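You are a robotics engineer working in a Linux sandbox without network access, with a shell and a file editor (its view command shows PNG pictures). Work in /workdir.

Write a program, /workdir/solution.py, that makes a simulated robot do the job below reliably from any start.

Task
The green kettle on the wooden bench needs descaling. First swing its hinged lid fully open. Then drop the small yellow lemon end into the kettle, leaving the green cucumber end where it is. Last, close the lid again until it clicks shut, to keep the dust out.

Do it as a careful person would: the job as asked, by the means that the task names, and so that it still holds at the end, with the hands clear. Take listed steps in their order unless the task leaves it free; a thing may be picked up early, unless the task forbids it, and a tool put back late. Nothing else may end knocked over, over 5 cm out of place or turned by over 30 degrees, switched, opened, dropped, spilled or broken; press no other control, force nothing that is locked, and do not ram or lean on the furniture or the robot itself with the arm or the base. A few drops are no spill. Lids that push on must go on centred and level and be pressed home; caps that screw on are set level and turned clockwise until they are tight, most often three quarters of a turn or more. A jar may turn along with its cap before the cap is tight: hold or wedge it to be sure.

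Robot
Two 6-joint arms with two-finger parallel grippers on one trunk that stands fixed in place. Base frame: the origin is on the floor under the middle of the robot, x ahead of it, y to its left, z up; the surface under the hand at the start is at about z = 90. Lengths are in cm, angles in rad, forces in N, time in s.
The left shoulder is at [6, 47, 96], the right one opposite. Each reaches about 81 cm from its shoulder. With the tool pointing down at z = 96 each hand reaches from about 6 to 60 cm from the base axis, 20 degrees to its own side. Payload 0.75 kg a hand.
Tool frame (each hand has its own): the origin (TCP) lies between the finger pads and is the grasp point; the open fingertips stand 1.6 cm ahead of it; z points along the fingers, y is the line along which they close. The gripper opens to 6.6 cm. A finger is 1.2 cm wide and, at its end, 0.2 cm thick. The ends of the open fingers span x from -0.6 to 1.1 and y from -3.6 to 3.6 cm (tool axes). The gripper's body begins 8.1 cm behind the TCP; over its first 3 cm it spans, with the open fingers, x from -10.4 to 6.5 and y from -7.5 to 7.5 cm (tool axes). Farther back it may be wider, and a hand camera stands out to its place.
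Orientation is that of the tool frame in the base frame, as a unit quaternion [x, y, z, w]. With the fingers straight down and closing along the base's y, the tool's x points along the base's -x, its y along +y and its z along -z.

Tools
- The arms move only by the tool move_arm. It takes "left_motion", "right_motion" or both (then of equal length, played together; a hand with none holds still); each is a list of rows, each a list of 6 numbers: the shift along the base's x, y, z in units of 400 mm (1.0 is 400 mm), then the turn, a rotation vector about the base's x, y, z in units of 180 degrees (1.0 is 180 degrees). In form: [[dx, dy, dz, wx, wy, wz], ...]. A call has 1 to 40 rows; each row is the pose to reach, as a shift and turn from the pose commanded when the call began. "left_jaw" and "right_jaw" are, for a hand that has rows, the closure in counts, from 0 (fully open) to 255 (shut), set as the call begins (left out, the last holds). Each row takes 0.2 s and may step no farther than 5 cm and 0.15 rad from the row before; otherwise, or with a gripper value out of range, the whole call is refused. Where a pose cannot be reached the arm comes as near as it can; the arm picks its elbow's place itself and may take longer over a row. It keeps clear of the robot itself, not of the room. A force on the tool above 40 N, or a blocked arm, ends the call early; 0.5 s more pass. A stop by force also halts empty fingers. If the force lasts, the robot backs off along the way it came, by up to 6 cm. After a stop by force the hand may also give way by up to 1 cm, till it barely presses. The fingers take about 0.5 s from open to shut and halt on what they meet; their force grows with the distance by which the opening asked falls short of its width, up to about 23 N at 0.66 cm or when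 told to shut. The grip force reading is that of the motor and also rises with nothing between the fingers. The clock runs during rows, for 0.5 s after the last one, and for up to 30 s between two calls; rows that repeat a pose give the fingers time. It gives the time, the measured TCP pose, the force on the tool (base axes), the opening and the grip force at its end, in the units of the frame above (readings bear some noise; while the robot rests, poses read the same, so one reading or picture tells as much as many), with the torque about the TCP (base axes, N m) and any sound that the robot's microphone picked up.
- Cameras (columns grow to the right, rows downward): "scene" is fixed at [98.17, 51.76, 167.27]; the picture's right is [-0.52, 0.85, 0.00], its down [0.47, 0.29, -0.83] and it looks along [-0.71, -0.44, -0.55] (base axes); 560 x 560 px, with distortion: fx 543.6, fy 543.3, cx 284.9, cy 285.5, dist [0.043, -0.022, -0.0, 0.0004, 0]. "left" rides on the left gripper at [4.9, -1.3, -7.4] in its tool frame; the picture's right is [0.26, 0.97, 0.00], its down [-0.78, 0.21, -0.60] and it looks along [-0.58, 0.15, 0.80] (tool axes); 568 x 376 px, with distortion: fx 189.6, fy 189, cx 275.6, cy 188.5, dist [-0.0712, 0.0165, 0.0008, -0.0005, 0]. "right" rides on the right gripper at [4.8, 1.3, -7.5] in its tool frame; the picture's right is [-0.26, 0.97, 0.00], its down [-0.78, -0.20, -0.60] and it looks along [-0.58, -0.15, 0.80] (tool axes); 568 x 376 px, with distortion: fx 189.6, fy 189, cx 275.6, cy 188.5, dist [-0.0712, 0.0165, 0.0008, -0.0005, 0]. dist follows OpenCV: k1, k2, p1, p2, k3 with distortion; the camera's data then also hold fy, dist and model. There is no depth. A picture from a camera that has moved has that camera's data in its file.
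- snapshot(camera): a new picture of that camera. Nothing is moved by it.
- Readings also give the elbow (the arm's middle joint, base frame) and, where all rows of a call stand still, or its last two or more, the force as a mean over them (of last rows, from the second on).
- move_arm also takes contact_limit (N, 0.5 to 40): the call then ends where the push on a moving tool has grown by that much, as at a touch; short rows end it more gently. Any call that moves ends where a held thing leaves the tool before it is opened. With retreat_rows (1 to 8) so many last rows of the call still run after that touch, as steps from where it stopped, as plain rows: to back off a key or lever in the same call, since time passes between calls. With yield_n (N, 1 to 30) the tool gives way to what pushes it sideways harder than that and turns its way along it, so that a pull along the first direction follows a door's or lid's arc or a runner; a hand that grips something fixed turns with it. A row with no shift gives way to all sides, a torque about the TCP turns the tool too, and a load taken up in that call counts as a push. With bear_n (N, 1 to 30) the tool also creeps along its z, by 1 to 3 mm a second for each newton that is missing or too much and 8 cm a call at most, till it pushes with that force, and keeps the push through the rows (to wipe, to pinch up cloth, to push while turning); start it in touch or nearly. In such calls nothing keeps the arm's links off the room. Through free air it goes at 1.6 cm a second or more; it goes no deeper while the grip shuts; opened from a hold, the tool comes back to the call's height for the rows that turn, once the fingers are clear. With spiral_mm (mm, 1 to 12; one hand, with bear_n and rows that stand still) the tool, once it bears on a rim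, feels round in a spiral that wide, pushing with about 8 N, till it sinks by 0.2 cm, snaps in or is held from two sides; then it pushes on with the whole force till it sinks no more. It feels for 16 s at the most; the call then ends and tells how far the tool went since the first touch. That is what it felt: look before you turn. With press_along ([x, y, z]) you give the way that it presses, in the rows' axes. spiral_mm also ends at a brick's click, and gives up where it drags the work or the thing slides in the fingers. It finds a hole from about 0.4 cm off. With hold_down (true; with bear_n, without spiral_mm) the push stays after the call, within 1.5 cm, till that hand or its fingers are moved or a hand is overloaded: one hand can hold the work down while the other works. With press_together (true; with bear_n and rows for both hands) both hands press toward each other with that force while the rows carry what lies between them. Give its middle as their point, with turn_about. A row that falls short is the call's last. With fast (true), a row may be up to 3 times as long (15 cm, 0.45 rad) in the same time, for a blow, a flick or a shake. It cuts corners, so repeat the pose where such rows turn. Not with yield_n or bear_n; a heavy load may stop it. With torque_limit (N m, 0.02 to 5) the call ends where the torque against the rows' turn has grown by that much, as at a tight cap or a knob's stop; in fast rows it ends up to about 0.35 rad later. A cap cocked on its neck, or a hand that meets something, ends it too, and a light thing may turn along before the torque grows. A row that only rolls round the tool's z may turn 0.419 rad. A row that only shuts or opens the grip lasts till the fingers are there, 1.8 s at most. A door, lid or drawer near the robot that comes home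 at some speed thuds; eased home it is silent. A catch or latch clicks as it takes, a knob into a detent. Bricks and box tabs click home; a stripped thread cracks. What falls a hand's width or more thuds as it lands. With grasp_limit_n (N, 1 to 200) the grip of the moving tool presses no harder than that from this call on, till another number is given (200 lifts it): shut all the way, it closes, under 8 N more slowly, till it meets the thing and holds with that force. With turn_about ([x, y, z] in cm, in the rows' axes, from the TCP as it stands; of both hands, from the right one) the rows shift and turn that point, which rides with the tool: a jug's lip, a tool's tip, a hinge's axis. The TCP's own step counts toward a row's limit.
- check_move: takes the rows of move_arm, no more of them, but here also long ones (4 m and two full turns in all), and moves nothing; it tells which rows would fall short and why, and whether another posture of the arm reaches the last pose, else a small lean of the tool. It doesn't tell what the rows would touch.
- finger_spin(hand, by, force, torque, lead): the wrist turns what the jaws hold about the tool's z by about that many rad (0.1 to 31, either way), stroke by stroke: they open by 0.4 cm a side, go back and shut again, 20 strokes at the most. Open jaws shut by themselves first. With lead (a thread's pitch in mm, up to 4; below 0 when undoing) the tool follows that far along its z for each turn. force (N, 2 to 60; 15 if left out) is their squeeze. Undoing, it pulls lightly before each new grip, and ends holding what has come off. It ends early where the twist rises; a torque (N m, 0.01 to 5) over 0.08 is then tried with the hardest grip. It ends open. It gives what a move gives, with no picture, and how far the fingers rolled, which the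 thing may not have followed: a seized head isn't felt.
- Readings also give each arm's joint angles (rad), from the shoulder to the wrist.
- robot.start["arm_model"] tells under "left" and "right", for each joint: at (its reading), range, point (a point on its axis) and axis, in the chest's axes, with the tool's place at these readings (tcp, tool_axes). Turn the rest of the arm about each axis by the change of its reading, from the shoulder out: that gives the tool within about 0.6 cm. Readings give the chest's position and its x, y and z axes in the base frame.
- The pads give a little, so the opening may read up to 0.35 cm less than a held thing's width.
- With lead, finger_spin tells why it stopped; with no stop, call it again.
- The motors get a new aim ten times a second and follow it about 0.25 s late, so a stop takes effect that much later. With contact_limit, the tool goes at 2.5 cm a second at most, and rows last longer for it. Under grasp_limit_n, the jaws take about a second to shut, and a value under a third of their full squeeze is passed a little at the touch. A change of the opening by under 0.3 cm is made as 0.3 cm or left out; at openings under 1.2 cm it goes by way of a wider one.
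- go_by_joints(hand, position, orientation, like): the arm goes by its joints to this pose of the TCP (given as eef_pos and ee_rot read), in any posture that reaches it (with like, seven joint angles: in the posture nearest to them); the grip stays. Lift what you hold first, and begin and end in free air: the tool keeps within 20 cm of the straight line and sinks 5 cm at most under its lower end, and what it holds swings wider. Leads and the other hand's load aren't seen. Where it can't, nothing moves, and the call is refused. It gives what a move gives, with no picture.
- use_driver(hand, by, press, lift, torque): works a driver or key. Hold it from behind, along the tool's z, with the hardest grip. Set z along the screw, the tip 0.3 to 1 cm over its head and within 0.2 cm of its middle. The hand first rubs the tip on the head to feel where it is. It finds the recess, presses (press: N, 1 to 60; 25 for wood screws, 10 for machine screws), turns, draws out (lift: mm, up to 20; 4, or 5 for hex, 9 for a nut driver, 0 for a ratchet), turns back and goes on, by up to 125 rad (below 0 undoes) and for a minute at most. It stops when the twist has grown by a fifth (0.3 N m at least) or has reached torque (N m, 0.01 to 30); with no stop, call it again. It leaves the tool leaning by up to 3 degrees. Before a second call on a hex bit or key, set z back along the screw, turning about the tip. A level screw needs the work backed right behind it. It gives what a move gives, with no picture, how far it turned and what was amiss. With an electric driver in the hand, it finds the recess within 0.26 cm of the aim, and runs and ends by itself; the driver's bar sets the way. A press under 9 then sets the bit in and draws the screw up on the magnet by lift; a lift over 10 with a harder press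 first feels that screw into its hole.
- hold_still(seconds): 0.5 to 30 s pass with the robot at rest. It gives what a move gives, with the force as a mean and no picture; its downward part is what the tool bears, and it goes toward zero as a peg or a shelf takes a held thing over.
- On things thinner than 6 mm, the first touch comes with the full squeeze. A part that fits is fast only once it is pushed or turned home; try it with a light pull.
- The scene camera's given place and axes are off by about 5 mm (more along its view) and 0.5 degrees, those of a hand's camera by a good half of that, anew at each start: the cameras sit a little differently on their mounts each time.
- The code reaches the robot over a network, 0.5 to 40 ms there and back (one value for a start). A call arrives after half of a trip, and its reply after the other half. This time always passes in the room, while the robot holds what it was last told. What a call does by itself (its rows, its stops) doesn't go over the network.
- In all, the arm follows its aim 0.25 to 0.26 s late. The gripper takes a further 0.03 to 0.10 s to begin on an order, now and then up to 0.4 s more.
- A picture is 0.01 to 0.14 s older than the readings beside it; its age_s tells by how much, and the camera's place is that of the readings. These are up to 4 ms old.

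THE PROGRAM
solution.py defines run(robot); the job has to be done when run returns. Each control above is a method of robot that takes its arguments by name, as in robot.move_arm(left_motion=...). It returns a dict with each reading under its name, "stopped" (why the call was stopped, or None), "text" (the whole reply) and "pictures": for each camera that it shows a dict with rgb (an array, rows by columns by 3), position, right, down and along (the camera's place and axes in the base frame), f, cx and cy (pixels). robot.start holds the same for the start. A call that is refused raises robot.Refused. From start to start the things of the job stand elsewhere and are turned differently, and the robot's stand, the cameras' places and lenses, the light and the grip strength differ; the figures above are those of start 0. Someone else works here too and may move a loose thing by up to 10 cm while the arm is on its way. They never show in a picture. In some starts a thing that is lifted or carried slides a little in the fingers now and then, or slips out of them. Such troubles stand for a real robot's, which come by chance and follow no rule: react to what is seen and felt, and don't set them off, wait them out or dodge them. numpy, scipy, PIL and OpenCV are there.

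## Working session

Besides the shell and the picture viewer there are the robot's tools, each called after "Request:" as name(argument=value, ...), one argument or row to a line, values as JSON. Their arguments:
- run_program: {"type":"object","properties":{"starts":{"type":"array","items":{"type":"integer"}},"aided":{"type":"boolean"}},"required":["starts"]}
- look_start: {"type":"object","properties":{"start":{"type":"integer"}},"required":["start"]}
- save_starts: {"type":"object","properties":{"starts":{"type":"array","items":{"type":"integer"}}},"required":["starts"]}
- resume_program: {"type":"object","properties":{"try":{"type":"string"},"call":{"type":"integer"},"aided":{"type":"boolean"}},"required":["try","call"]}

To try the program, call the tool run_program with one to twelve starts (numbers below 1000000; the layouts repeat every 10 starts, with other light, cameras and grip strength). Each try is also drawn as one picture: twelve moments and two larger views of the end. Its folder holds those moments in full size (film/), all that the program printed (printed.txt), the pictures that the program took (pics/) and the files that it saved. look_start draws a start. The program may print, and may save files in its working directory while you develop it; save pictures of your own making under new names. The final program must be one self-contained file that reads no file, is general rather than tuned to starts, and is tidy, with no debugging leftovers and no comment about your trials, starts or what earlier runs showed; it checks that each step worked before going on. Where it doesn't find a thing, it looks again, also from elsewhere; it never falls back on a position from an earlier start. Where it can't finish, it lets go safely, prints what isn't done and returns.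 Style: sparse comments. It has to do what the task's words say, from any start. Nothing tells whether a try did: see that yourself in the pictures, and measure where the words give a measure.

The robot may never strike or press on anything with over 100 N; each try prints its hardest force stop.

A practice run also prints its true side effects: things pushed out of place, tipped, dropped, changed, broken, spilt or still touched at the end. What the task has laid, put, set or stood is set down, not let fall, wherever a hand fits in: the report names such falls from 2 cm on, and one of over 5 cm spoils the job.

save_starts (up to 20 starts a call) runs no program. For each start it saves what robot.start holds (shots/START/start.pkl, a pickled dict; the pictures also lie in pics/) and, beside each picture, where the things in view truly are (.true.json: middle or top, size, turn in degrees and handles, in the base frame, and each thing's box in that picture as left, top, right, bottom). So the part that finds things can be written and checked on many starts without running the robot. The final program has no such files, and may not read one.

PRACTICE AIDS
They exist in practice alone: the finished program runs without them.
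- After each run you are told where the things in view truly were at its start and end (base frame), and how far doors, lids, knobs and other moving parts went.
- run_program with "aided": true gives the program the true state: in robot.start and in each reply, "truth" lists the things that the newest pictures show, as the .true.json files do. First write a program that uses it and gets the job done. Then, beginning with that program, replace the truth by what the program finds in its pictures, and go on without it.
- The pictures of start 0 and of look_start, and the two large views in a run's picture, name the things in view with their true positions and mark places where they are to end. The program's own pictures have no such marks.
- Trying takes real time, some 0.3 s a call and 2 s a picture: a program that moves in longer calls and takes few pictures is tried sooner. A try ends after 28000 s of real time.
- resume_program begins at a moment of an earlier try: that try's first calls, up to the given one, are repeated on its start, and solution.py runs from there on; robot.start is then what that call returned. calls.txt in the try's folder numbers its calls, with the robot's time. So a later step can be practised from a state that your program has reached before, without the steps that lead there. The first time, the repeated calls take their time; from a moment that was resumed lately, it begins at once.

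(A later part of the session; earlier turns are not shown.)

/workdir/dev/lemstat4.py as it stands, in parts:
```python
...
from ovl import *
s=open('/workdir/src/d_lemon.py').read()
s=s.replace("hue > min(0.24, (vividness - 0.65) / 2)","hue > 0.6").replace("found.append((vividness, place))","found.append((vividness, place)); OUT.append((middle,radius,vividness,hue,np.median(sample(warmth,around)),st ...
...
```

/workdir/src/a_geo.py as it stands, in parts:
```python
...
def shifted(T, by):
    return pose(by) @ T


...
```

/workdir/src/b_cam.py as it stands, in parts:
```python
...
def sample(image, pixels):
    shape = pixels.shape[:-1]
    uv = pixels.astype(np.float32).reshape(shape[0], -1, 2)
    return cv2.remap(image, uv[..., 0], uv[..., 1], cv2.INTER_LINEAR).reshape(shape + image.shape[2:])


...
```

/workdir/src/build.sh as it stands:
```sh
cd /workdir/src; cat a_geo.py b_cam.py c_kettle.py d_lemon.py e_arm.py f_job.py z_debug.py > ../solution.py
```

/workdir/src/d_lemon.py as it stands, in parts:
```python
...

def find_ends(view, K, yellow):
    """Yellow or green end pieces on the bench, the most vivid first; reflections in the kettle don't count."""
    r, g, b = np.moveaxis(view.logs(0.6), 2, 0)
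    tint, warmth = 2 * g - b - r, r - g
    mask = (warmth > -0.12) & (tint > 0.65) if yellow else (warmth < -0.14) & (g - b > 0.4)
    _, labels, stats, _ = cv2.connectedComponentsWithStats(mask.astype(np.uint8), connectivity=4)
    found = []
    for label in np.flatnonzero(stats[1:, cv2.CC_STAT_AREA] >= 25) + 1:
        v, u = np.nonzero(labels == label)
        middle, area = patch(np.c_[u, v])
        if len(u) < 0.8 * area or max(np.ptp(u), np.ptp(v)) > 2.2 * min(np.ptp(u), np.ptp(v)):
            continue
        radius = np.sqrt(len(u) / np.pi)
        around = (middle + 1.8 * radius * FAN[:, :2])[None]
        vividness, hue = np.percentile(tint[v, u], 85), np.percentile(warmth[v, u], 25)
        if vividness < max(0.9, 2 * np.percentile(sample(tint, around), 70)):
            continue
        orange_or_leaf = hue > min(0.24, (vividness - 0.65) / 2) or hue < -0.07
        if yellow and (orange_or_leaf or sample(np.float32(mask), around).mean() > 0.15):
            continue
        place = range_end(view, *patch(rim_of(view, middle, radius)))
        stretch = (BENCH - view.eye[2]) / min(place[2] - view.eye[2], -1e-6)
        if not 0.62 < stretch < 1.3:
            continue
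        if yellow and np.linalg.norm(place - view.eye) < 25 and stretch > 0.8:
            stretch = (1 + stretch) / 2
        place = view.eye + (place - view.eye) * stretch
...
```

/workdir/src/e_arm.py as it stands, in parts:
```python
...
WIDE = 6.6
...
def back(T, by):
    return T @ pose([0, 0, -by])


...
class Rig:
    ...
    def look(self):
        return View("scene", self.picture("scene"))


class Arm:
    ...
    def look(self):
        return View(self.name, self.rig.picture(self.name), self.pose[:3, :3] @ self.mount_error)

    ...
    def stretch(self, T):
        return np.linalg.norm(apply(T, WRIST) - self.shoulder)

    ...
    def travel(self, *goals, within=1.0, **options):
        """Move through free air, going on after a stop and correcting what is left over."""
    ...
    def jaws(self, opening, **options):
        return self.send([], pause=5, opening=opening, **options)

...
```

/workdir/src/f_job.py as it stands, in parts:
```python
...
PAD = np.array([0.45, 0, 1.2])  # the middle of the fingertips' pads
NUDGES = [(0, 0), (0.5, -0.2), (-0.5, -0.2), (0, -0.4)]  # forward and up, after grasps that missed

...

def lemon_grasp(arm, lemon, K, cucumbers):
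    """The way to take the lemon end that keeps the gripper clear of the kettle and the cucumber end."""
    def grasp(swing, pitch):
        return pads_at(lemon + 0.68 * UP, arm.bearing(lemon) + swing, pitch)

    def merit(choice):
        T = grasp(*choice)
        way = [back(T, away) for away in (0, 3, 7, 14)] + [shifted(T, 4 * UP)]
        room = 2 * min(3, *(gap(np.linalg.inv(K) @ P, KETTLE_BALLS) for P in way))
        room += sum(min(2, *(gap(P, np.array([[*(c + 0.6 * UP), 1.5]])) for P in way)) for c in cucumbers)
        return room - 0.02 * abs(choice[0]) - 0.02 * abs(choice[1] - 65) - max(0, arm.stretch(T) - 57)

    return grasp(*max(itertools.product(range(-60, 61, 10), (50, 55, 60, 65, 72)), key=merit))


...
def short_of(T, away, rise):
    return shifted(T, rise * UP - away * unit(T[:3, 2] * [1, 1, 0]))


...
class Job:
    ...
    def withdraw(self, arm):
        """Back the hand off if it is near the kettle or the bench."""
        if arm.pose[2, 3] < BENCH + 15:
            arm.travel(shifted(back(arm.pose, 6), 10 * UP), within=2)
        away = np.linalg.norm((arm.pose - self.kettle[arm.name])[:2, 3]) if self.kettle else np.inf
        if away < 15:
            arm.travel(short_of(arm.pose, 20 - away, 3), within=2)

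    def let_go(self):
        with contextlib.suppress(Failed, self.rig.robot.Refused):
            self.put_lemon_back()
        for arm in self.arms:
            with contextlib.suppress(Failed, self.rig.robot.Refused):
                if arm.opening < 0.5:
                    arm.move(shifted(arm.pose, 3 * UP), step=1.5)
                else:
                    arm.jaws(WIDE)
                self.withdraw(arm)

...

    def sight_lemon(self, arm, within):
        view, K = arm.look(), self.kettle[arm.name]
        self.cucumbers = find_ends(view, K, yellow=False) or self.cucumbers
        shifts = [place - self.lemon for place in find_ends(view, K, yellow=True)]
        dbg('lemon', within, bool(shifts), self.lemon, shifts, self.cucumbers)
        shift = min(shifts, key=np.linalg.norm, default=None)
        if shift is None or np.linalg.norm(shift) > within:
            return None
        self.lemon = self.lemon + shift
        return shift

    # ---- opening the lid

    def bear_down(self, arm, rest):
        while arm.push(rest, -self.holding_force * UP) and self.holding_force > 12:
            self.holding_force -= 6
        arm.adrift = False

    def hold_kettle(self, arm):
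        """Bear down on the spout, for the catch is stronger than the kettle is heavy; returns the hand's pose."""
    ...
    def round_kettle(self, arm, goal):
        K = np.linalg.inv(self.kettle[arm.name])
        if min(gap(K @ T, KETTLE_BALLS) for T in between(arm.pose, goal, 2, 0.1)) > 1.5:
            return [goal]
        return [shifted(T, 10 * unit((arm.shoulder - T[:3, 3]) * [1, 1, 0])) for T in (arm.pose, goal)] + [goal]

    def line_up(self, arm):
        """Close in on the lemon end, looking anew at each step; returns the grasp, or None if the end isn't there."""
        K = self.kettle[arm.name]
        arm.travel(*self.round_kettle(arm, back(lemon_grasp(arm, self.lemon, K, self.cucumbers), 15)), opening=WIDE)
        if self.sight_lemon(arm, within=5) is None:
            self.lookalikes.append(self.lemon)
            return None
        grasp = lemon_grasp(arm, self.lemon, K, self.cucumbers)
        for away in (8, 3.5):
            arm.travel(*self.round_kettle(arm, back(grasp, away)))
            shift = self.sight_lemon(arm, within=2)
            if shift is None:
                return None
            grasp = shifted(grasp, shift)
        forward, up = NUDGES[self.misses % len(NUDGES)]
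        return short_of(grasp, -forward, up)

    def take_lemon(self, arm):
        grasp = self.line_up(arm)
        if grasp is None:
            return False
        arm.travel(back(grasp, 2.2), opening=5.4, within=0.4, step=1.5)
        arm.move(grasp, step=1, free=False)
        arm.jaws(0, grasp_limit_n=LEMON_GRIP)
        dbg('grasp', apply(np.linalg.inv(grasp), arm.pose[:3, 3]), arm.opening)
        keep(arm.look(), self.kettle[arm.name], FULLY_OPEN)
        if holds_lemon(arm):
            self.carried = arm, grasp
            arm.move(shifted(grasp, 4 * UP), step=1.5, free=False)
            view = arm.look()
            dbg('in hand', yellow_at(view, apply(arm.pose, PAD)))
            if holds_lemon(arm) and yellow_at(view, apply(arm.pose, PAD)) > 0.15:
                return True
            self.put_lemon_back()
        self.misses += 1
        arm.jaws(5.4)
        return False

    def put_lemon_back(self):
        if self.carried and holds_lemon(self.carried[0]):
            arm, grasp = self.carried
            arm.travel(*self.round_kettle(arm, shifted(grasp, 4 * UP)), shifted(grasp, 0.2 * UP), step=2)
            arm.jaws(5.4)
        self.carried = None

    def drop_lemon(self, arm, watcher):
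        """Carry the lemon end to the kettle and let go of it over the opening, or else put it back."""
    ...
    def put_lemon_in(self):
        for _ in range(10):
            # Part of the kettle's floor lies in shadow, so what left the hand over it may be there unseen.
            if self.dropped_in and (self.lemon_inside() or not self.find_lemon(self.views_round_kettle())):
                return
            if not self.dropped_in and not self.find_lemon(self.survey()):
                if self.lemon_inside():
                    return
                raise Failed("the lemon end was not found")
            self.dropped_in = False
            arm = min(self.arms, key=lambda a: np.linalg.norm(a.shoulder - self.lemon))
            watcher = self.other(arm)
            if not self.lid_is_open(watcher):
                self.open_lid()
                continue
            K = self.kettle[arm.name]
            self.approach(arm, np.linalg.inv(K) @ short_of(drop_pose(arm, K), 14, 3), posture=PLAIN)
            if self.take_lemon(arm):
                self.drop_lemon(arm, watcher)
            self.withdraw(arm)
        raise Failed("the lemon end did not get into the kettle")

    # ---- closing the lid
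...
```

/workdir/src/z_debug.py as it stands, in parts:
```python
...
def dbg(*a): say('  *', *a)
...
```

View /tmp/m.png

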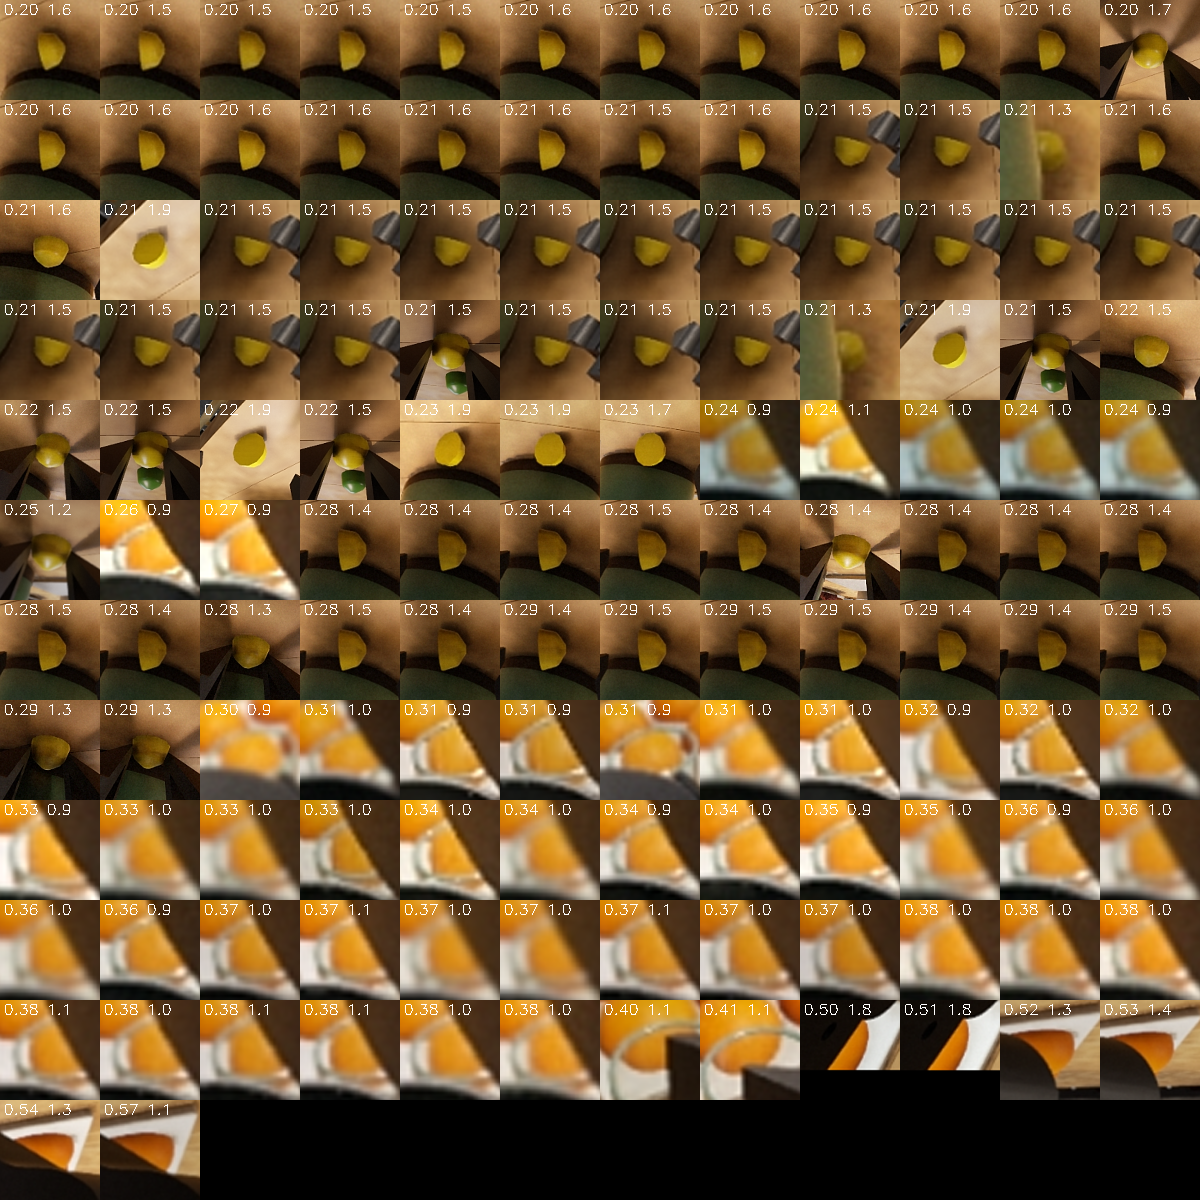

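```bash
cd /workdir; python3 - <<'E'
import re
p='src/d_lemon.py'; s=open(p).read()
s=s.replace('def find_ends(view, K, yellow):','def find_ends(view, K, yellow, any_hue=False):')
s=s.replace('''        orange_or_leaf = hue > min(0.24, (vividness - 0.65) / 2) or hue < -0.07
        if yellow and (orange_or_leaf or sample(np.float32(mask), around).mean() > 0.15):''',
'''        orange_or_leaf = not any_hue and not -0.07 < hue < min(0.38, (vividness - 0.65) / 2)
        if yellow and (orange_or_leaf or sample(np.float32(mask), around).mean() > 0.15):''')
open(p,'w').write(s)
p='src/f_job.py'; s=open(p).read()
s=s.replace('''NUDGES = [(0, 0), (0.5, -0.2), (-0.5, -0.2), (0, -0.4)]  # forward and up, after grasps that missed''',
'''NUDGES = [(0, 0, 0), (0.5, -0.2, 30), (-0.5, -0.2, -30), (0, -0.4, 50), (0, 0, -50)]  # forward, up, round: after misses''')
s=s.replace('def lemon_grasp(arm, lemon, K, cucumbers):','def lemon_grasp(arm, lemon, K, cucumbers, best_swing):')
s=s.replace('return room - 0.02 * abs(choice[0]) - 0.02 * abs(choice[1] - 65) - max(0, arm.stretch(T) - 57)',
            'return room - 0.02 * (abs(choice[0] - best_swing) + abs(choice[1] - 65)) - max(0, arm.stretch(T) - 57)')
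old=s[s.index('    def sight_lemon'):s.index('    # ---- opening the lid')]
new='''    def sight_lemon(self, arm, near):
        """Measure the lemon end with this hand's camera; returns how far it is from where it was expected."""
        view, K = arm.look(), self.kettle[arm.name]
        self.cucumbers = find_ends(view, K, yellow=False) or self.cucumbers
        shifts = [place - self.lemon for place in find_ends(view, K, yellow=True, any_hue=near)]
        dbg('lemon', near, bool(shifts), self.lemon, shifts, self.cucumbers)
        shift = min(shifts, key=np.linalg.norm, default=None)
        if shift is None or np.linalg.norm(shift) > (2 if near else 5):
            return None
        self.lemon = self.lemon + shift
        return shift

'''
s=s.replace(old,new)
old=s[s.index('    def line_up'):s.index('    def take_lemon')]
new='''    def line_up(self, arm):
        """Close in on the lemon end, looking anew at each step; returns the grasp, or None if the end isn't there."""
        K, (forward, up, swing) = self.kettle[arm.name], NUDGES[self.misses % len(NUDGES)]
        grasp = lemon_grasp(arm, self.lemon, K, self.cucumbers, swing)
        arm.travel(*self.round_kettle(arm, back(grasp, 15)), opening=WIDE)
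        if self.sight_lemon(arm, near=False) is None:
            self.lookalikes.append(self.lemon)
            return None
        grasp = lemon_grasp(arm, self.lemon, K, self.cucumbers, swing)
        for away in (8, 3.5):
            arm.travel(*self.round_kettle(arm, back(grasp, away)))
            shift = self.sight_lemon(arm, near=True)
            if shift is None:
                return None
            grasp = shifted(grasp, shift)
        return short_of(grasp, -forward, up)

'''
s=s.replace(old,new)
s=s.replace('''            self.put_lemon_back()
        self.misses += 1
        arm.jaws(5.4)
        return False''','''            self.put_lemon_back()
        arm.jaws(5.4)
        return False''')
s=s.replace('''                self.drop_lemon(arm, watcher)
            self.withdraw(arm)''','''                self.drop_lemon(arm, watcher)
            else:
                self.misses += 1
            self.withdraw(arm)''')
open(p,'w').write(s)
E
sh src/build.sh; cat dev/sum.py; cat src/c_kettle.py
```

```text
import sys,re,os
# one-line summaries of runs
for run in sys.argv[1:]:
    L=open(run+'/trace.txt').read().split('\n'); out=[]; n=0; sees=[]; last=''
    for l in L:
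        m=re.match(r'#(\d+)',l)
        if m: n=int(m[1])
        l2=re.sub(r'(\d\.\d\d)\d+',r'\1',l); l2=re.sub(r' +',' ',l2).replace('[ ','[').replace(' ]',']')
        if 'stopped' in l:
            out.append(f"#{n}STOP({'40N' if 'force on the tool' in l else 'left' if 'left the tool' in l else l[l.index('stopped'):][:70]})")
        if 'heard' in l: out.append(f"#{n}"+re.search(r'heard: ([^\']*)',l)[1])
        if l.startswith('  * pull'): last=l2[3:]
        elif l.startswith('  * swing'): lastsw=l2[3:]
        elif l.startswith('  * see'):
            m=re.search(r'(\S+)/(\S+)$',l); sees.append((float(m[1]),float(m[2])))
        elif l.startswith('  * lemon'):
            if 'False' in l: out.append(f'#{n}nolemon')
        elif l.startswith(('  * resync','  * holder')): pass
        elif l.startswith('  * '):
            if l.startswith('  * ease'): out.append(last)
            out.append(l2[3:])
    pr=open(run+'/printed.txt').read().strip()
    print(run[5:],f'n={n}',f'minmatch {min(s[0] for s in sees):.2f} minlead {min([s[0]-s[1] for s in sees if s[0]!=s[1]]+[9]):.2f} |' if sees else '','; '.join(out),('PRINTED: '+pr[-300:]) if pr else '')
# ---------------------------------------------------------------- the kettle

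# The kettle's frame: origin under the body's axis, x towards the handle, z up.
HINGE = np.array([6.1, 0, 19.9])
KNOB = np.array([-1.3, 0, 22.15])
RIM_HEIGHT = 19.06
SHUT, AJAR, FULLY_OPEN = 0.0, 2.9, 82.0  # lid angles; at AJAR it rests on its catch
ANY, DARK, LIGHT, GREEN = range(4)
HANDLE = np.array([(7.2, 17.5), (8.3, 17.65), (9.3, 17.75), (10.45, 17.55), (11.4, 16.9), (12.05, 15.95)]
                  + [(12.3 + 0.049 * i, 14.8 - 0.99 * i) for i in range(9)]
                  + [(12.45, 5.7), (11.8, 4.75), (10.85, 4.1), (9.7, 3.9), (8.6, 3.55)])


def lid_pose(angle):
    return pose(HINGE, turn([0, np.radians(angle), 0])) @ pose(-HINGE)


def wall(z):
    return 7.85 - 0.1 * z


def spout(bearing):
    return np.exp(-(np.abs(np.pi - np.abs(bearing)) / 0.29) ** 1.72)


def ring(radius, z, bearing, x=0.0):
    return np.c_[x + radius * np.cos(bearing), radius * np.sin(bearing), z + 0 * bearing]


def in_kettle(points, angle):
    x, y, z = np.moveaxis(points, -1, 0)
    bulge = 2.15 * spout(np.arctan2(y, x)) * np.clip((z - 15.5) / 4, 0, 1) ** 2
    inside = (z > 0) & (z < RIM_HEIGHT + 0.15) & (np.hypot(x, y) < wall(z) + bulge - 0.06)
    x, y, z = np.moveaxis(apply(np.linalg.inv(lid_pose(angle)), points), -1, 0)
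    r = np.hypot(x, y)
    inside |= (r < 5.82) & (x > -4.24) & (z > 19.18) & (z < 20.43 - 0.7 * (r / 5.5) ** 2)
    return inside | (np.hypot(x - KNOB[0], y) < 1) & (np.abs(z - KNOB[2]) < 0.3)


def kettle_edges(eye, angle):
    """Edges seen from eye: points, outward normals, kinds of contrast, and which belong to the lid."""
    parts = []

    def add(points, thickness, outward, kind, lid=False, backed=None):
        outward = np.asarray(outward, float)
        if lid:
            points, outward = apply(lid_pose(angle), points), outward @ lid_pose(angle)[:3, :3].T
        normal = unit(np.cross(np.gradient(points, axis=0), points - eye))
        normal *= np.sign((normal * outward).sum(1, keepdims=True) + 1e-12)
        points = points + thickness * normal
        sight = unit(eye - points)[:, None] * np.arange(0.5, 22, 0.35)[None, :, None]
        near = (points + 0.1 * normal)[:, None]
        seen = ~in_kettle(near + sight, angle).any(1)
        if backed is not None:
            seen &= in_kettle(near - sight, angle).any(1) == backed
        parts.append((points[seen], normal[seen], np.full(seen.sum(), kind), np.full(seen.sum(), lid)))

    shut = angle < 30
    facing = np.arctan2(eye[1], eye[0])
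    half = np.arccos(np.clip(wall(eye[2]) / np.hypot(*eye[:2]), -0.9, 0.9))
    fan = np.linspace(-1, 1, 30)
    b = facing + 0.85 * half * fan
    add(ring(7.75, 1.03, b), 0, ring(1, -0.3, b), LIGHT)
    b = facing + 0.8 * min(half, 1.4) * fan
    add(ring(7.88, 0, b), 0, ring(1, -0.3, b), DARK)
    z = np.linspace(2.5, 16.5, 15)
    for b in (facing - half + 0 * z, facing + half + 0 * z):
        add(ring(wall(z), z, b), 0, ring(1, 0, b), ANY)
    b = (facing + 1.25 * fan + np.pi) % (2 * np.pi) - np.pi
    add(ring(5.98 + 2.16 * spout(b), 18.78 + 0.23 * spout(b), b), 0, ring(-0.3, 1, b), GREEN, backed=True)
    b = np.arange(-0.75, 0.76, 0.0875) if shut else np.arange(-2.7, 2.71, 0.0875)
    b = (b + 2 * np.pi) % (2 * np.pi) - np.pi
    add(ring(5.77 + 2.15 * spout(b), RIM_HEIGHT + 0.23 * spout(b), b), 0.12, ring(1, 0, b), ANY, backed=False)
    b = np.linspace(-2.35, 2.35, 56)
    add(ring(5.61, 19.48, b, 0.07), 0.29, ring(1, 0, b), ANY, lid=True, backed=False)
    y = np.linspace(-2.8, 2.8, 12)
    add(np.c_[0 * y - 4.14, y, 0 * y + 19.6], 0.2, [-1, 0, 0], LIGHT if angle < 10 else ANY, lid=True)
    b = np.linspace(0, 2 * np.pi, 18, endpoint=False)
    add(ring(0.85, KNOB[2], b, KNOB[0]), 0.3, ring(1, 0, b), ANY, lid=True)
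    handle = np.insert(HANDLE, 1, 0, axis=1)
    across = np.cross(np.gradient(handle, axis=0), handle - eye)
    add(handle, 1.03, across, DARK)
    add(handle, 1.03, -across, DARK)
    return [np.concatenate(column) for column in zip(*parts)]


def outline(view, K, angle):
    points, normals, kinds, on_lid = kettle_edges(apply(np.linalg.inv(K), view.eye), angle)
    pixels = view.project(apply(K, points))
    across = unit(view.project(apply(K, points + 0.05 * normals)) - pixels)
    return points, pixels, across, kinds, on_lid


def contrast(gradients, pixels, across, kinds):
    g = sample(gradients[0], pixels) * across[:, None, :1] + sample(gradients[1], pixels) * across[:, None, 1:]
    by_kind = [np.linalg.norm(g, axis=-1), g[..., 0], -g[..., 0], -g[..., 1]]
    return np.maximum(np.choose(kinds[:, None], by_kind), 0)


def nearest_edges(gradients, pixels, across, kinds, width):
    steps = np.arange(-2.5 * width - 1, 2.5 * width + 1.01, 0.25)
    e = contrast(gradients, pixels[:, None] + steps[None, :, None] * across[:, None], across, kinds)
    peak = (e >= np.roll(e, -1, 1)) & (e > np.roll(e, 1, 1))
    score = peak * e / (e + 0.06) * np.exp(-0.5 * (steps / width) ** 2)
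    return steps[score.argmax(1)], score.max(1)


def pixel_slopes(view, K, d, points):
    base = view.project(apply(K @ twist(d), points))
    return np.stack([view.project(apply(K @ twist(d + 1e-4 * e), points)) - base for e in np.eye(6)], -1) / 1e-4


def rough_fits(view, K, angle, stiffness, span):
    """Twists of K that put the outline on edges, found by sliding, scaling and rolling it in the picture."""
    gradients = view.gradients(1.5)
    points, pixels, across, kinds, _ = outline(view, K, angle)
    grid = np.arange(-span, span + 1, 2)
    slides = np.stack(np.meshgrid(grid, grid), -1).reshape(-1, 2)
    middle, tries = np.median(pixels, axis=0), []
    for scale in (0.9, 0.95, 1, 1.05, 1.1):
        for roll in (-0.1, -0.05, 0, 0.05, 0.1):
            placed = scale * (pixels - middle) @ turn([0, 0, roll])[:2, :2] + middle
            e = contrast(gradients, placed[:, None] + slides, across, kinds)
            score = (e / (e + 0.05)).mean(0)
            tries.append((score.max(), placed + slides[score.argmax()]))
    twists = []
    for _, placed in sorted(tries, key=lambda t: -t[0])[:3]:
        d = np.zeros(6)
        for _ in range(4):
            J = pixel_slopes(view, K, d, points).reshape(-1, 6)
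            miss = (placed - view.project(apply(K @ twist(d), points))).ravel()
            d = d + np.linalg.solve(0.002 * J.T @ J + stiffness, 0.002 * J.T @ miss - stiffness @ d)
        twists.append(d)
    return twists


def fit_kettle(view, K, angle, doubt, span=0):
    """Best pose near K for the edges in the picture, and how well they match (0 to 1)."""
    stiffness, gradients = np.linalg.inv(doubt), view.gradients(0.8)
    best = (K, 0.0)
    for d in [np.zeros(6)] + (rough_fits(view, K, angle, stiffness, span) if span else []):
        for width in (4, 4, 3, 3, 2, 2, 2, 1.5):
            points, pixels, across, kinds, _ = outline(view, K @ twist(d), angle)
            offset, score = nearest_edges(gradients, pixels, across, kinds, width)
            J = (pixel_slopes(view, K, d, points) * across[..., None]).sum(1)
            step = np.zeros(6)
            for _ in range(4):
                weight = (score / max(1, width / 2)) ** 2 / (1 + ((offset - J @ step) / (width / 2)) ** 2)
                step = np.linalg.solve(J.T @ (J * weight[:, None]) + stiffness,
                                       J.T @ (weight * offset) - stiffness @ d)
            d = d + step
        in_view = sample(view.free, pixels[None])[0].sum()
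        match = score.sum() / max(in_view, 0.6 * len(score), 60)
        if match > best[1]:
            best = (K @ twist(d), match)
    return best


def best_fit(fits):
    return max(fits, key=lambda fit: fit[1])


def track_kettle(view, K, angles, span):
    """The (pose, match, lid angle) near K that fits best."""
    return best_fit((*fit_kettle(view, K, angle, view.doubt(K), span), angle) for angle in angles)


def follow_turn(view, fit, angles):
    """The fit turned about the kettle's axis, if handle, spout and lid then match clearly better."""
    gradients = view.gradients(1.0)

    def support(K, angle):
        _, pixels, across, kinds, _ = outline(view, K, angle)
        return nearest_edges(gradients, pixels, across, kinds, 2)[1].mean()

    for _ in range(3):
        turned = [fit[0] @ pose(rotation=turn(np.radians(yaw) * UP)) for yaw in range(0, 360, 6)]
        other = best_fit(track_kettle(view, max(turned, key=lambda K: support(K, angle)), [angle], 8)
                         for angle in angles)
        if other[1] < fit[1] + 0.02:
            break
        fit = other
    return fit


def search_kettle(view, angles):
    """(Pose, match, lid angle) from a picture alone: green patches propose places, the edges decide."""
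    r, g, b = np.moveaxis(view.logs(1.2), 2, 0)
    green = ((g - r > 0.03) & (g - b > 0.08) & (g - b < 0.75)).astype(np.float32) * view.free
    dark = (np.maximum(np.maximum(r, g), b) < np.log(110)).astype(np.float32) * view.free * (1 - green)
    places = np.array([(x, y, BENCH) for x in range(24, 76) for y in range(-50, 51)], float)
    facing = np.arctan2(*(view.eye - places).T[1::-1])

    def share(mask, spots):
        points = [places + ring(radius, z, facing + bearing) for radius, z, bearing in spots]
        return sample(mask, view.project(np.stack(points, 1))).mean(1)

    score = (share(green, [(wall(z), z, b) for z in (3, 7, 11, 15, 17) for b in (-1, -0.5, 0, 0.5, 1)])
             + 0.5 * share(dark, [(radius, 20, b) for radius in (2, 4) for b in range(6)])
             - 0.5 * share(green, [(wall(z) + 2, z, b) for z in (3, 9, 15) for b in (-1.5, 1.5)]))
    gradients = view.gradients(1.5)
    grid = np.arange(-8, 9, 2)
    slides = np.stack(np.meshgrid(grid, grid), -1).reshape(-1, 2)
    candidates = []
    while score.max() > 0.45 and len(candidates) < 3:
        place = places[score.argmax()]
        score[np.linalg.norm(places - place, axis=1) < 6] = 0
        candidates += [[pose(place, turn(np.radians(yaw) * UP)) for yaw in range(0, 360, 15)]]
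    if not candidates:
        return None, 0.0, None

    def support(K, angle):
        _, pixels, across, kinds, _ = outline(view, K, angle)
        e = contrast(gradients, pixels[:, None] + slides, across, kinds)
        return (e / (e + 0.05)).mean(0).max()

    on_bench = np.diag([3, 3, 0, 0, 0, 0.2]) ** 2
    span = 10 if view.name == "scene" else 20
    fit = best_fit((*fit_kettle(view, K, angle, view.doubt(K) + on_bench, span), angle) for angle in angles
                   for K in sorted(sum(candidates, []), key=lambda K: -support(K, angle))[:4])
    return follow_turn(view, fit, angles)


def lid_angle(view, K):
    """The angle of a nearly shut lid."""
    gradients = view.gradients(0.8)

    def support(angle):
        _, pixels, across, kinds, on_lid = outline(view, K, angle)
        score = nearest_edges(gradients, pixels, across, kinds, 1.5)[1][on_lid]
        return score.sum() / max(sample(view.free, pixels[None])[0][on_lid].sum(), 25)

    return max(np.arange(-2, 8, 0.5), key=support)


def standing(K, eye):
    """K stood upright on the bench without changing where it appears from eye."""
    foot = eye + (K[:3, 3] - eye) * (BENCH - eye[2]) / (K[2, 3] - eye[2])
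    return pose(foot, turn(UP * np.arctan2(K[1, 0], K[0, 0])))
```

Request:
run_program(
  starts=[9828,18,30,35,36],
)

```text
start 9828: the program ran to its end; ended at 172 s after 100 calls; force stops 2, the hardest at 40 N; side effects: none; picture: runs/028_start9828/film.png
truly, at the start (base frame, cm): kettle lid middle [46.6, 4.0, 109.9], turned to -0.0 degrees (shut 0.0, open 82.0); lemon end middle [38.6, 15.3, 90.9], turned -13.0 degrees; kettle middle [49.4, 4.0, 99.8], turned 0.0 degrees; cucumber end middle [31.1, 37.0, 90.9], turned 90.0 degrees; coffee bean tin middle [39.0, 66.0, 95.0], turned -90.0 degrees; pasta drying rack middle [37.0, -74.0, 105.0], turned 0.0 degrees; washed lettuce leaf middle [59.0, -47.6, 92.7], turned 7.0 degrees; kitchen scale tare button middle [56.4, 58.5, 91.9], slid to -0.0 (shut 0.0, open 0.2); washed lettuce leaf middle [59.0, -39.8, 92.7], turned 1.0 degrees; beech board middle [59.0, -40.0, 90.7], turned -90.0 degrees; washed lettuce leaf middle [59.0, -32.0, 92.7], turned -5.0 degrees; orange half middle [63.0, 43.0, 93.0], turned 90.0 degrees; orange half middle [63.0, 35.0, 93.0], turned 90.0 degrees; juice glass middle [59.0, 24.5, 94.8], turned -90.0 degrees; pasta dough piece middle [54.5, -20.5, 90.8], turned -95.0 degrees
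truly, at the end (base frame, cm): kettle lid middle [46.7, 3.8, 109.9], turned to -0.0 degrees (shut 0.0, open 82.0); kettle middle [49.5, 3.8, 99.8], turned 0.0 degrees; kettle switch middle [51.9, -5.9, 92.2], turned to 0.0 degrees (shut 0.0, open 14.0); juice glass middle [59.0, 24.5, 94.8], turned -90.0 degrees; pasta dough piece middle [54.5, -10.0, 90.8], turned -86.0 degrees; cucumber end middle [31.1, 37.0, 90.9], turned 90.0 degrees; pasta dough piece middle [54.5, -20.5, 90.8], turned -95.0 degrees; lid middle [73.0, 24.5, 110.3], turned -90.0 degrees; ground beef ball middle [67.2, -12.0, 92.8], turned -97.0 degrees; washed lettuce leaf middle [59.0, -32.0, 92.7], turned -5.0 degrees; soda bottle middle [73.0, 24.5, 100.4], turned -90.0 degrees; ground beef ball middle [69.6, -16.6, 92.9], turned -103.0 degrees; orange half middle [63.0, 43.0, 93.0], turned 90.0 degrees; small plate middle [70.0, -13.0, 90.9], turned -90.0 degrees; patty press handle middle [76.9, 10.0, 103.7], turned to -0.0 degrees (shut 0.0, open 104.0); ground beef ball middle [72.6, -12.3, 92.5], turned -78.0 degrees
truly, parts that move: kettle lid turns from 0 (shut) to 82 (open) degrees: -0 at the start, -0 to 82 on the way, -0 at the end; kitchen scale tare button slides from 0 (shut) to 2 (open) mm: -0 at the start, -0 to -0 on the way, -0 at the end; citrus press ram slides from 0 (shut) to 94 (open) mm: 0 at the start, 0 to 0 on the way, 0 at the end; coffee mill wheel turns from 0 (shut) to 360 (open) degrees: -0 at the start, -0 to -0 on the way, -0 at the end; patty press handle turns from 0 (shut) to 104 (open) degrees: -0 at the start, -0 to -0 on the way, -0 at the end; kettle switch turns from 0 (shut) to 14 (open) degrees: -0 at the start, -0 to -0 on the way, 0 at the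 end

start 18: the program ran to its end; ended at 173 s after 98 calls; force stops 0; side effects: none; picture: runs/028_start18/film.png
truly, at the start (base frame, cm): kettle lid middle [46.6, 4.0, 109.9], turned to -0.0 degrees (shut 0.0, open 82.0); lemon end middle [38.6, 15.3, 90.9], turned -13.0 degrees; kettle middle [49.4, 4.0, 99.8], turned 0.0 degrees; cucumber end middle [31.1, 37.0, 90.9], turned 90.0 degrees; coffee bean tin middle [39.0, 66.0, 95.0], turned -90.0 degrees; pasta drying rack middle [37.0, -74.0, 105.0], turned 0.0 degrees; washed lettuce leaf middle [59.0, -47.6, 92.7], turned 7.0 degrees; kitchen scale tare button middle [56.4, 58.5, 91.9], slid to -0.0 (shut 0.0, open 0.2); washed lettuce leaf middle [59.0, -39.8, 92.7], turned 1.0 degrees; beech board middle [59.0, -40.0, 90.7], turned -90.0 degrees; washed lettuce leaf middle [59.0, -32.0, 92.7], turned -5.0 degrees; orange half middle [63.0, 43.0, 93.0], turned 90.0 degrees; orange half middle [63.0, 35.0, 93.0], turned 90.0 degrees; juice glass middle [59.0, 24.5, 94.8], turned -90.0 degrees; pasta dough piece middle [54.5, -20.5, 90.8], turned -95.0 degrees
truly, at the end (base frame, cm): kettle lid middle [46.7, 4.0, 109.9], turned to -0.0 degrees (shut 0.0, open 82.0); kettle middle [49.5, 4.0, 99.8], turned 0.0 degrees; kettle switch middle [52.0, -5.6, 92.2], turned to 0.0 degrees (shut 0.0, open 14.0); juice glass middle [59.0, 24.5, 94.8], turned -90.0 degrees; pasta dough piece middle [54.5, -10.0, 90.8], turned -86.0 degrees; pasta dough piece middle [54.5, -20.5, 90.8], turned -95.0 degrees; cucumber end middle [31.1, 37.0, 90.9], turned 90.0 degrees; lid middle [73.0, 24.5, 110.3], turned -90.0 degrees; ground beef ball middle [67.2, -12.0, 92.8], turned -97.0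 degrees; washed lettuce leaf middle [59.0, -32.0, 92.7], turned -5.0 degrees; soda bottle middle [73.0, 24.5, 100.4], turned -90.0 degrees; ground beef ball middle [69.6, -16.6, 92.9], turned -103.0 degrees; orange half middle [63.0, 43.0, 93.0], turned 90.0 degrees; small plate middle [70.0, -13.0, 90.9], turned -90.0 degrees; ground beef ball middle [72.6, -12.3, 92.5], turned -78.0 degrees; patty press handle middle [76.9, 10.0, 103.7], turned to -0.0 degrees (shut 0.0, open 104.0)
truly, parts that move: kettle lid turns from 0 (shut) to 82 (open) degrees: -0 at the start, -0 to 82 on the way, -0 at the end; kitchen scale tare button slides from 0 (shut) to 2 (open) mm: -0 at the start, -0 to -0 on the way, -0 at the end; patty press handle turns from 0 (shut) to 104 (open) degrees: -0 at the start, -0 to -0 on the way, -0 at the end; kettle switch turns from 0 (shut) to 14 (open) degrees: -0 at the start, -0 to -0 on the way, 0 at the end

start 30: the program ran to its end; ended at 191 s after 116 calls; force stops 1, the hardest at 40 N; side effects: none; picture: runs/028_start30/film.png
truly, at the start (base frame, cm): kettle lid middle [46.6, -1.0, 109.9], turned to -0.0 degrees (shut 0.0, open 82.0); lemon end middle [46.9, 11.2, 90.9], turned -73.0 degrees; kettle middle [49.4, -1.0, 99.8], turned 0.0 degrees; coffee bean tin middle [39.0, 61.0, 95.0], turned -90.0 degrees; cucumber end middle [40.0, 35.2, 90.9], turned 90.0 degrees; kitchen scale tare button middle [56.4, 53.5, 91.9], slid to -0.0 (shut 0.0, open 0.2); pasta drying rack middle [37.0, -79.0, 105.0], turned 0.0 degrees; washed lettuce leaf middle [59.0, -44.8, 92.7], turned 1.0 degrees; washed lettuce leaf middle [59.0, -52.6, 92.7], turned 7.0 degrees; beech board middle [59.0, -45.0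, 90.7], turned -90.0 degrees; washed lettuce leaf middle [59.0, -37.0, 92.7], turned -5.0 degrees; pasta dough piece middle [54.5, -25.5, 90.8], turned -95.0 degrees; orange half middle [63.0, 38.0, 93.0], turned 90.0 degrees; orange half middle [63.0, 30.0, 93.0], turned 90.0 degrees; kitchen scale middle [65.0, 59.0, 90.9], turned -90.0 degrees
truly, at the end (base frame, cm): kettle lid middle [46.6, -1.0, 109.9], turned to -0.0 degrees (shut 0.0, open 82.0); lemon end middle [44.7, -0.6, 92.3], turned -41.0 degrees; kettle middle [49.4, -1.0, 99.8], turned 0.0 degrees; kettle switch middle [51.8, -10.7, 92.2], turned to 0.0 degrees (shut 0.0, open 14.0); pasta dough piece middle [54.5, -25.5, 90.8], turned -95.0 degrees; pasta dough piece middle [54.5, -15.0, 90.8], turned -86.0 degrees; cucumber end middle [40.0, 35.2, 90.9], turned 90.0 degrees; juice glass middle [59.0, 19.5, 94.8], turned -90.0 degrees; washed lettuce leaf middle [59.0, -37.0, 92.7], turned -5.0 degrees; ground beef ball middle [67.2, -17.0, 92.8], turned -97.0 degrees; lid middle [73.0, 19.5, 110.3], turned -90.0 degrees; ground beef ball middle [69.6, -21.6, 92.9], turned -103.0 degrees; washed lettuce leaf middle [59.0, -44.8, 92.7], turned 1.0 degrees; orange half middle [63.0, 30.0, 93.0], turned 90.0 degrees; small plate middle [70.0, -18.0, 90.9], turned -90.0 degrees; beech board middle [59.0, -45.0, 90.7], turned -90.0 degrees
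truly, parts that move: kettle lid turns from 0 (shut) to 82 (open) degrees: -0 at the start, -0 to 82 on the way, -0 at the end; kitchen scale tare button slides from 0 (shut) to 2 (open) mm: -0 at the start, -0 to -0 on the way, -0 at the end; kettle switch turns from 0 (shut) to 14 (open) degrees: -0 at the start, -0 to -0 on the way, 0 at the end; patty press handle turns from 0 (shut) to 104 (open) degrees: -0 at the start, -0 to -0 on the way, -0 at the end; soda maker head turns from 0 (shut) to 100 (open) degrees: 99.9 at the start, 99.9 to 99.9 on the way, 99.9 at the end

start 35: the program ran to its end; ended at 172 s after 101 calls; force stops 1, the hardest at 40 N; side effects: none; picture: runs/028_start35/film.png
truly, at the start (base frame, cm): kettle lid middle [46.6, 4.0, 109.9], turned to -0.0 degrees (shut 0.0, open 82.0); lemon end middle [35.9, 28.2, 90.9], turned 5.0 degrees; kettle middle [49.4, 4.0, 99.8], turned 0.0 degrees; cucumber end middle [40.0, 50.8, 90.9], turned 90.0 degrees; coffee bean tin middle [39.0, 66.0, 95.0], turned -90.0 degrees; pasta drying rack middle [37.0, -74.0, 105.0], turned 0.0 degrees; washed lettuce leaf middle [59.0, -47.6, 92.7], turned 7.0 degrees; kitchen scale tare button middle [56.4, 58.5, 91.9], slid to -0.0 (shut 0.0, open 0.2); washed lettuce leaf middle [59.0, -39.8, 92.7], turned 1.0 degrees; beech board middle [59.0, -40.0, 90.7], turned -90.0 degrees; washed lettuce leaf middle [59.0, -32.0, 92.7], turned -5.0 degrees; orange half middle [63.0, 43.0, 93.0], turned 90.0 degrees; orange half middle [63.0, 35.0, 93.0], turned 90.0 degrees; juice glass middle [59.0, 24.5, 94.8], turned -90.0 degrees; pasta dough piece middle [54.5, -20.5, 90.8], turned -95.0 degrees
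truly, at the end (base frame, cm): kettle lid middle [46.6, 4.0, 109.9], turned to -0.0 degrees (shut 0.0, open 82.0); kettle middle [49.4, 4.0, 99.8], turned 0.0 degrees; kettle switch middle [51.9, -5.7, 92.2], turned to 0.0 degrees (shut 0.0, open 14.0); juice glass middle [59.0, 24.5, 94.8], turned -90.0 degrees; pasta dough piece middle [54.5, -10.0, 90.8], turned -86.0 degrees; lid middle [73.0, 24.5, 110.3], turned -90.0 degrees; pasta dough piece middle [54.5, -20.5, 90.8], turned -95.0 degrees; orange half middle [63.0, 35.0, 93.0], turned 90.0 degrees; ground beef ball middle [67.2, -12.0, 92.8], turned -97.0 degrees; soda bottle middle [73.0, 24.5, 100.4], turned -90.0 degrees; washed lettuce leaf middle [59.0, -32.0, 92.7], turned -5.0 degrees; ground beef ball middle [69.6, -16.6, 92.9], turned -103.0 degrees; cucumber end middle [40.0, 50.8, 90.9], turned 90.0 degrees; patty press handle middle [76.9, 10.0, 103.7], turned to -0.0 degrees (shut 0.0, open 104.0); orange half middle [63.0, 43.0, 93.0], turned 90.0 degrees; patty press middle [67.0, 10.0, 91.8], turned -90.0 degrees
truly, parts that move: kettle lid turns from 0 (shut) to 82 (open) degrees: -0 at the start, -0 to 82 on the way, -0 at the end; kitchen scale tare button slides from 0 (shut) to 2 (open) mm: -0 at the start, -0 to -0 on the way, -0 at the end; citrus press ram slides from 0 (shut) to 94 (open) mm: 0 at the start, 0 to 0 on the way, 0 at the end; coffee mill wheel turns from 0 (shut) to 360 (open) degrees: -0 at the start, -0 to -0 on the way, -0 at the end; patty press handle turns from 0 (shut) to 104 (open) degrees: -0 at the start, -0 to -0 on the way, -0 at the end; kettle switch turns from 0 (shut) to 14 (open) degrees: -0 at the start, -0 to -0 on the way, 0 at the end

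start 36: the program ran to its end; ended at 168 s after 96 calls; force stops 0; side effects: none; picture: runs/028_start36/film.png
truly, at the start (base frame, cm): kettle lid middle [46.6, -1.0, 109.9], turned to -0.0 degrees (shut 0.0, open 82.0); lemon end middle [29.3, 16.5, 90.9], turned 112.0 degrees; kettle middle [49.4, -1.0, 99.8], turned 0.0 degrees; coffee bean tin middle [39.0, 61.0, 95.0], turned -90.0 degrees; cucumber end middle [34.3, 32.0, 90.9], turned 90.0 degrees; kitchen scale tare button middle [56.4, 53.5, 91.9], slid to -0.0 (shut 0.0, open 0.2); pasta drying rack middle [37.0, -79.0, 105.0], turned 0.0 degrees; washed lettuce leaf middle [59.0, -44.8, 92.7], turned 1.0 degrees; washed lettuce leaf middle [59.0, -52.6, 92.7], turned 7.0 degrees; beech board middle [59.0, -45.0, 90.7], turned -90.0 degrees; washed lettuce leaf middle [59.0, -37.0, 92.7], turned -5.0 degrees; pasta dough piece middle [54.5, -25.5, 90.8], turned -95.0 degrees; orange half middle [63.0, 38.0, 93.0], turned 90.0 degrees; orange half middle [63.0, 30.0, 93.0], turned 90.0 degrees; kitchen scale middle [65.0, 59.0, 90.9], turned -90.0 degrees
truly, at the end (base frame, cm): kettle lid middle [46.7, -0.9, 109.9], turned to -0.0 degrees (shut 0.0, open 82.0); lemon end middle [46.2, -1.7, 92.3], turned 118.0 degrees; kettle middle [49.5, -1.0, 99.8], turned 0.0 degrees; kettle switch middle [51.9, -10.6, 92.2], turned to 0.0 degrees (shut 0.0, open 14.0); cucumber end middle [34.3, 32.0, 90.9], turned 90.0 degrees; pasta dough piece middle [54.5, -15.0, 90.8], turned -86.0 degrees; pasta dough piece middle [54.5, -25.5, 90.8], turned -95.0 degrees; juice glass middle [59.0, 19.5, 94.8], turned -90.0 degrees; washed lettuce leaf middle [59.0, -37.0, 92.7], turned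 -5.0 degrees; ground beef ball middle [67.2, -17.0, 92.8], turned -97.0 degrees; ground beef ball middle [69.6, -21.6, 92.9], turned -103.0 degrees; lid middle [73.0, 19.5, 110.3], turned -90.0 degrees; orange half middle [63.0, 30.0, 93.0], turned 90.0 degrees; small plate middle [70.0, -18.0, 90.9], turned -90.0 degrees; washed lettuce leaf middle [59.0, -44.8, 92.7], turned 1.0 degrees; ground beef ball middle [72.6, -17.3, 92.5], turned -78.0 degrees
truly, parts that move: kettle lid turns from 0 (shut) to 82 (open) degrees: -0 at the start, -0 to 82 on the way, -0 at the end; kitchen scale tare button slides from 0 (shut) to 2 (open) mm: -0 at the start, -0 to -0 on the way, -0 at the end; kettle switch turns from 0 (shut) to 14 (open) degrees: -0 at the start, -0 to -0 on the way, 0 at the end; patty press handle turns from 0 (shut) to 104 (open) degrees: -0 at the start, -0 to -0 on the way, -0 at the end
```

```bash
cd /workdir; python3 dev/sum.py runs/028*
```

```text
028_start18 n=98 minmatch 0.46 minlead 9.00 | mount [0.08 0.32 -0.48]; mount [-0.4 -0.16 0.32]; search scene 0.0 0.74; knob [0.78 0.07 -0.16] 1.84; pull 14 3.0 1.84; ease to 2; #50nolemon; grasp [-0.36 -0.18 -0.04] 2.51; in hand 0.83; inside 0.96; ajar angle 2.5; #93click; press 8; final angle -0.5 
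028_start30 n=116 minmatch 0.48 minlead 9.00 | mount [0.56 0.08 -0.32]; mount [0.08 0.16 0.]; search scene 0.0 0.60; knob [0.34 -0.07 -0.13] 1.83; pull 18 3.0 1.85; ease to 2; #34STOP(40N); #50nolemon; grasp [-0.07 0.1 0.07] 2.25; #59STOP(left); in hand 0.0; #69nolemon; grasp [-0.17 0.12 0.04] 2.67; in hand 0.85; #84thud; inside 1.19; ajar angle 3.0; #111click; press 12; final angle 0.0 
028_start35 n=101 minmatch 0.51 minlead 9.00 | mount [0.16 0. 0.]; mount [0.24 -0.24 0.]; search scene 0.0 0.69; knob [0.14 0.14 0.01] 1.81; pull 16 3.4 1.81; ease to 3; #33STOP(40N); #51nolemon; grasp [-0.08 0.03 0.11] 2.75; in hand 0.89; #66thud; inside 1.08; ajar angle 2.5; #96click; press 16; final angle 0.0 
028_start36 n=96 minmatch 0.47 minlead 9.00 | mount [0.08 0. -0.24]; mount [0.08 -0.24 0.24]; search scene 0.0 0.73; knob [0.1 0.01 0.05] 1.77; pull 12 3.1 1.77; ease to 2; #47nolemon; grasp [-0.1 -0.14 -0.01] 2.73; in hand 0.88; #65thud; inside 0.68; ajar angle 3.0; #91click; press 12; final angle 0.0 
028_start9828 n=100 minmatch 0.48 minlead 9.00 | mount [0. 0.24 -0.08]; mount [0.16 -0.08 0.16]; search scene 0.0 0.72; knob [0.68 -0. -0.04] 1.91; pull 14 3.8 1.89; ease to 2; #31STOP(40N); #33STOP(40N); #52nolemon; grasp [-0.48 -0.13 0.01] 2.47; in hand 0.80; #67thud; inside 0.78; ajar angle 2.5; #95click; press 8; final angle 0.0 
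```

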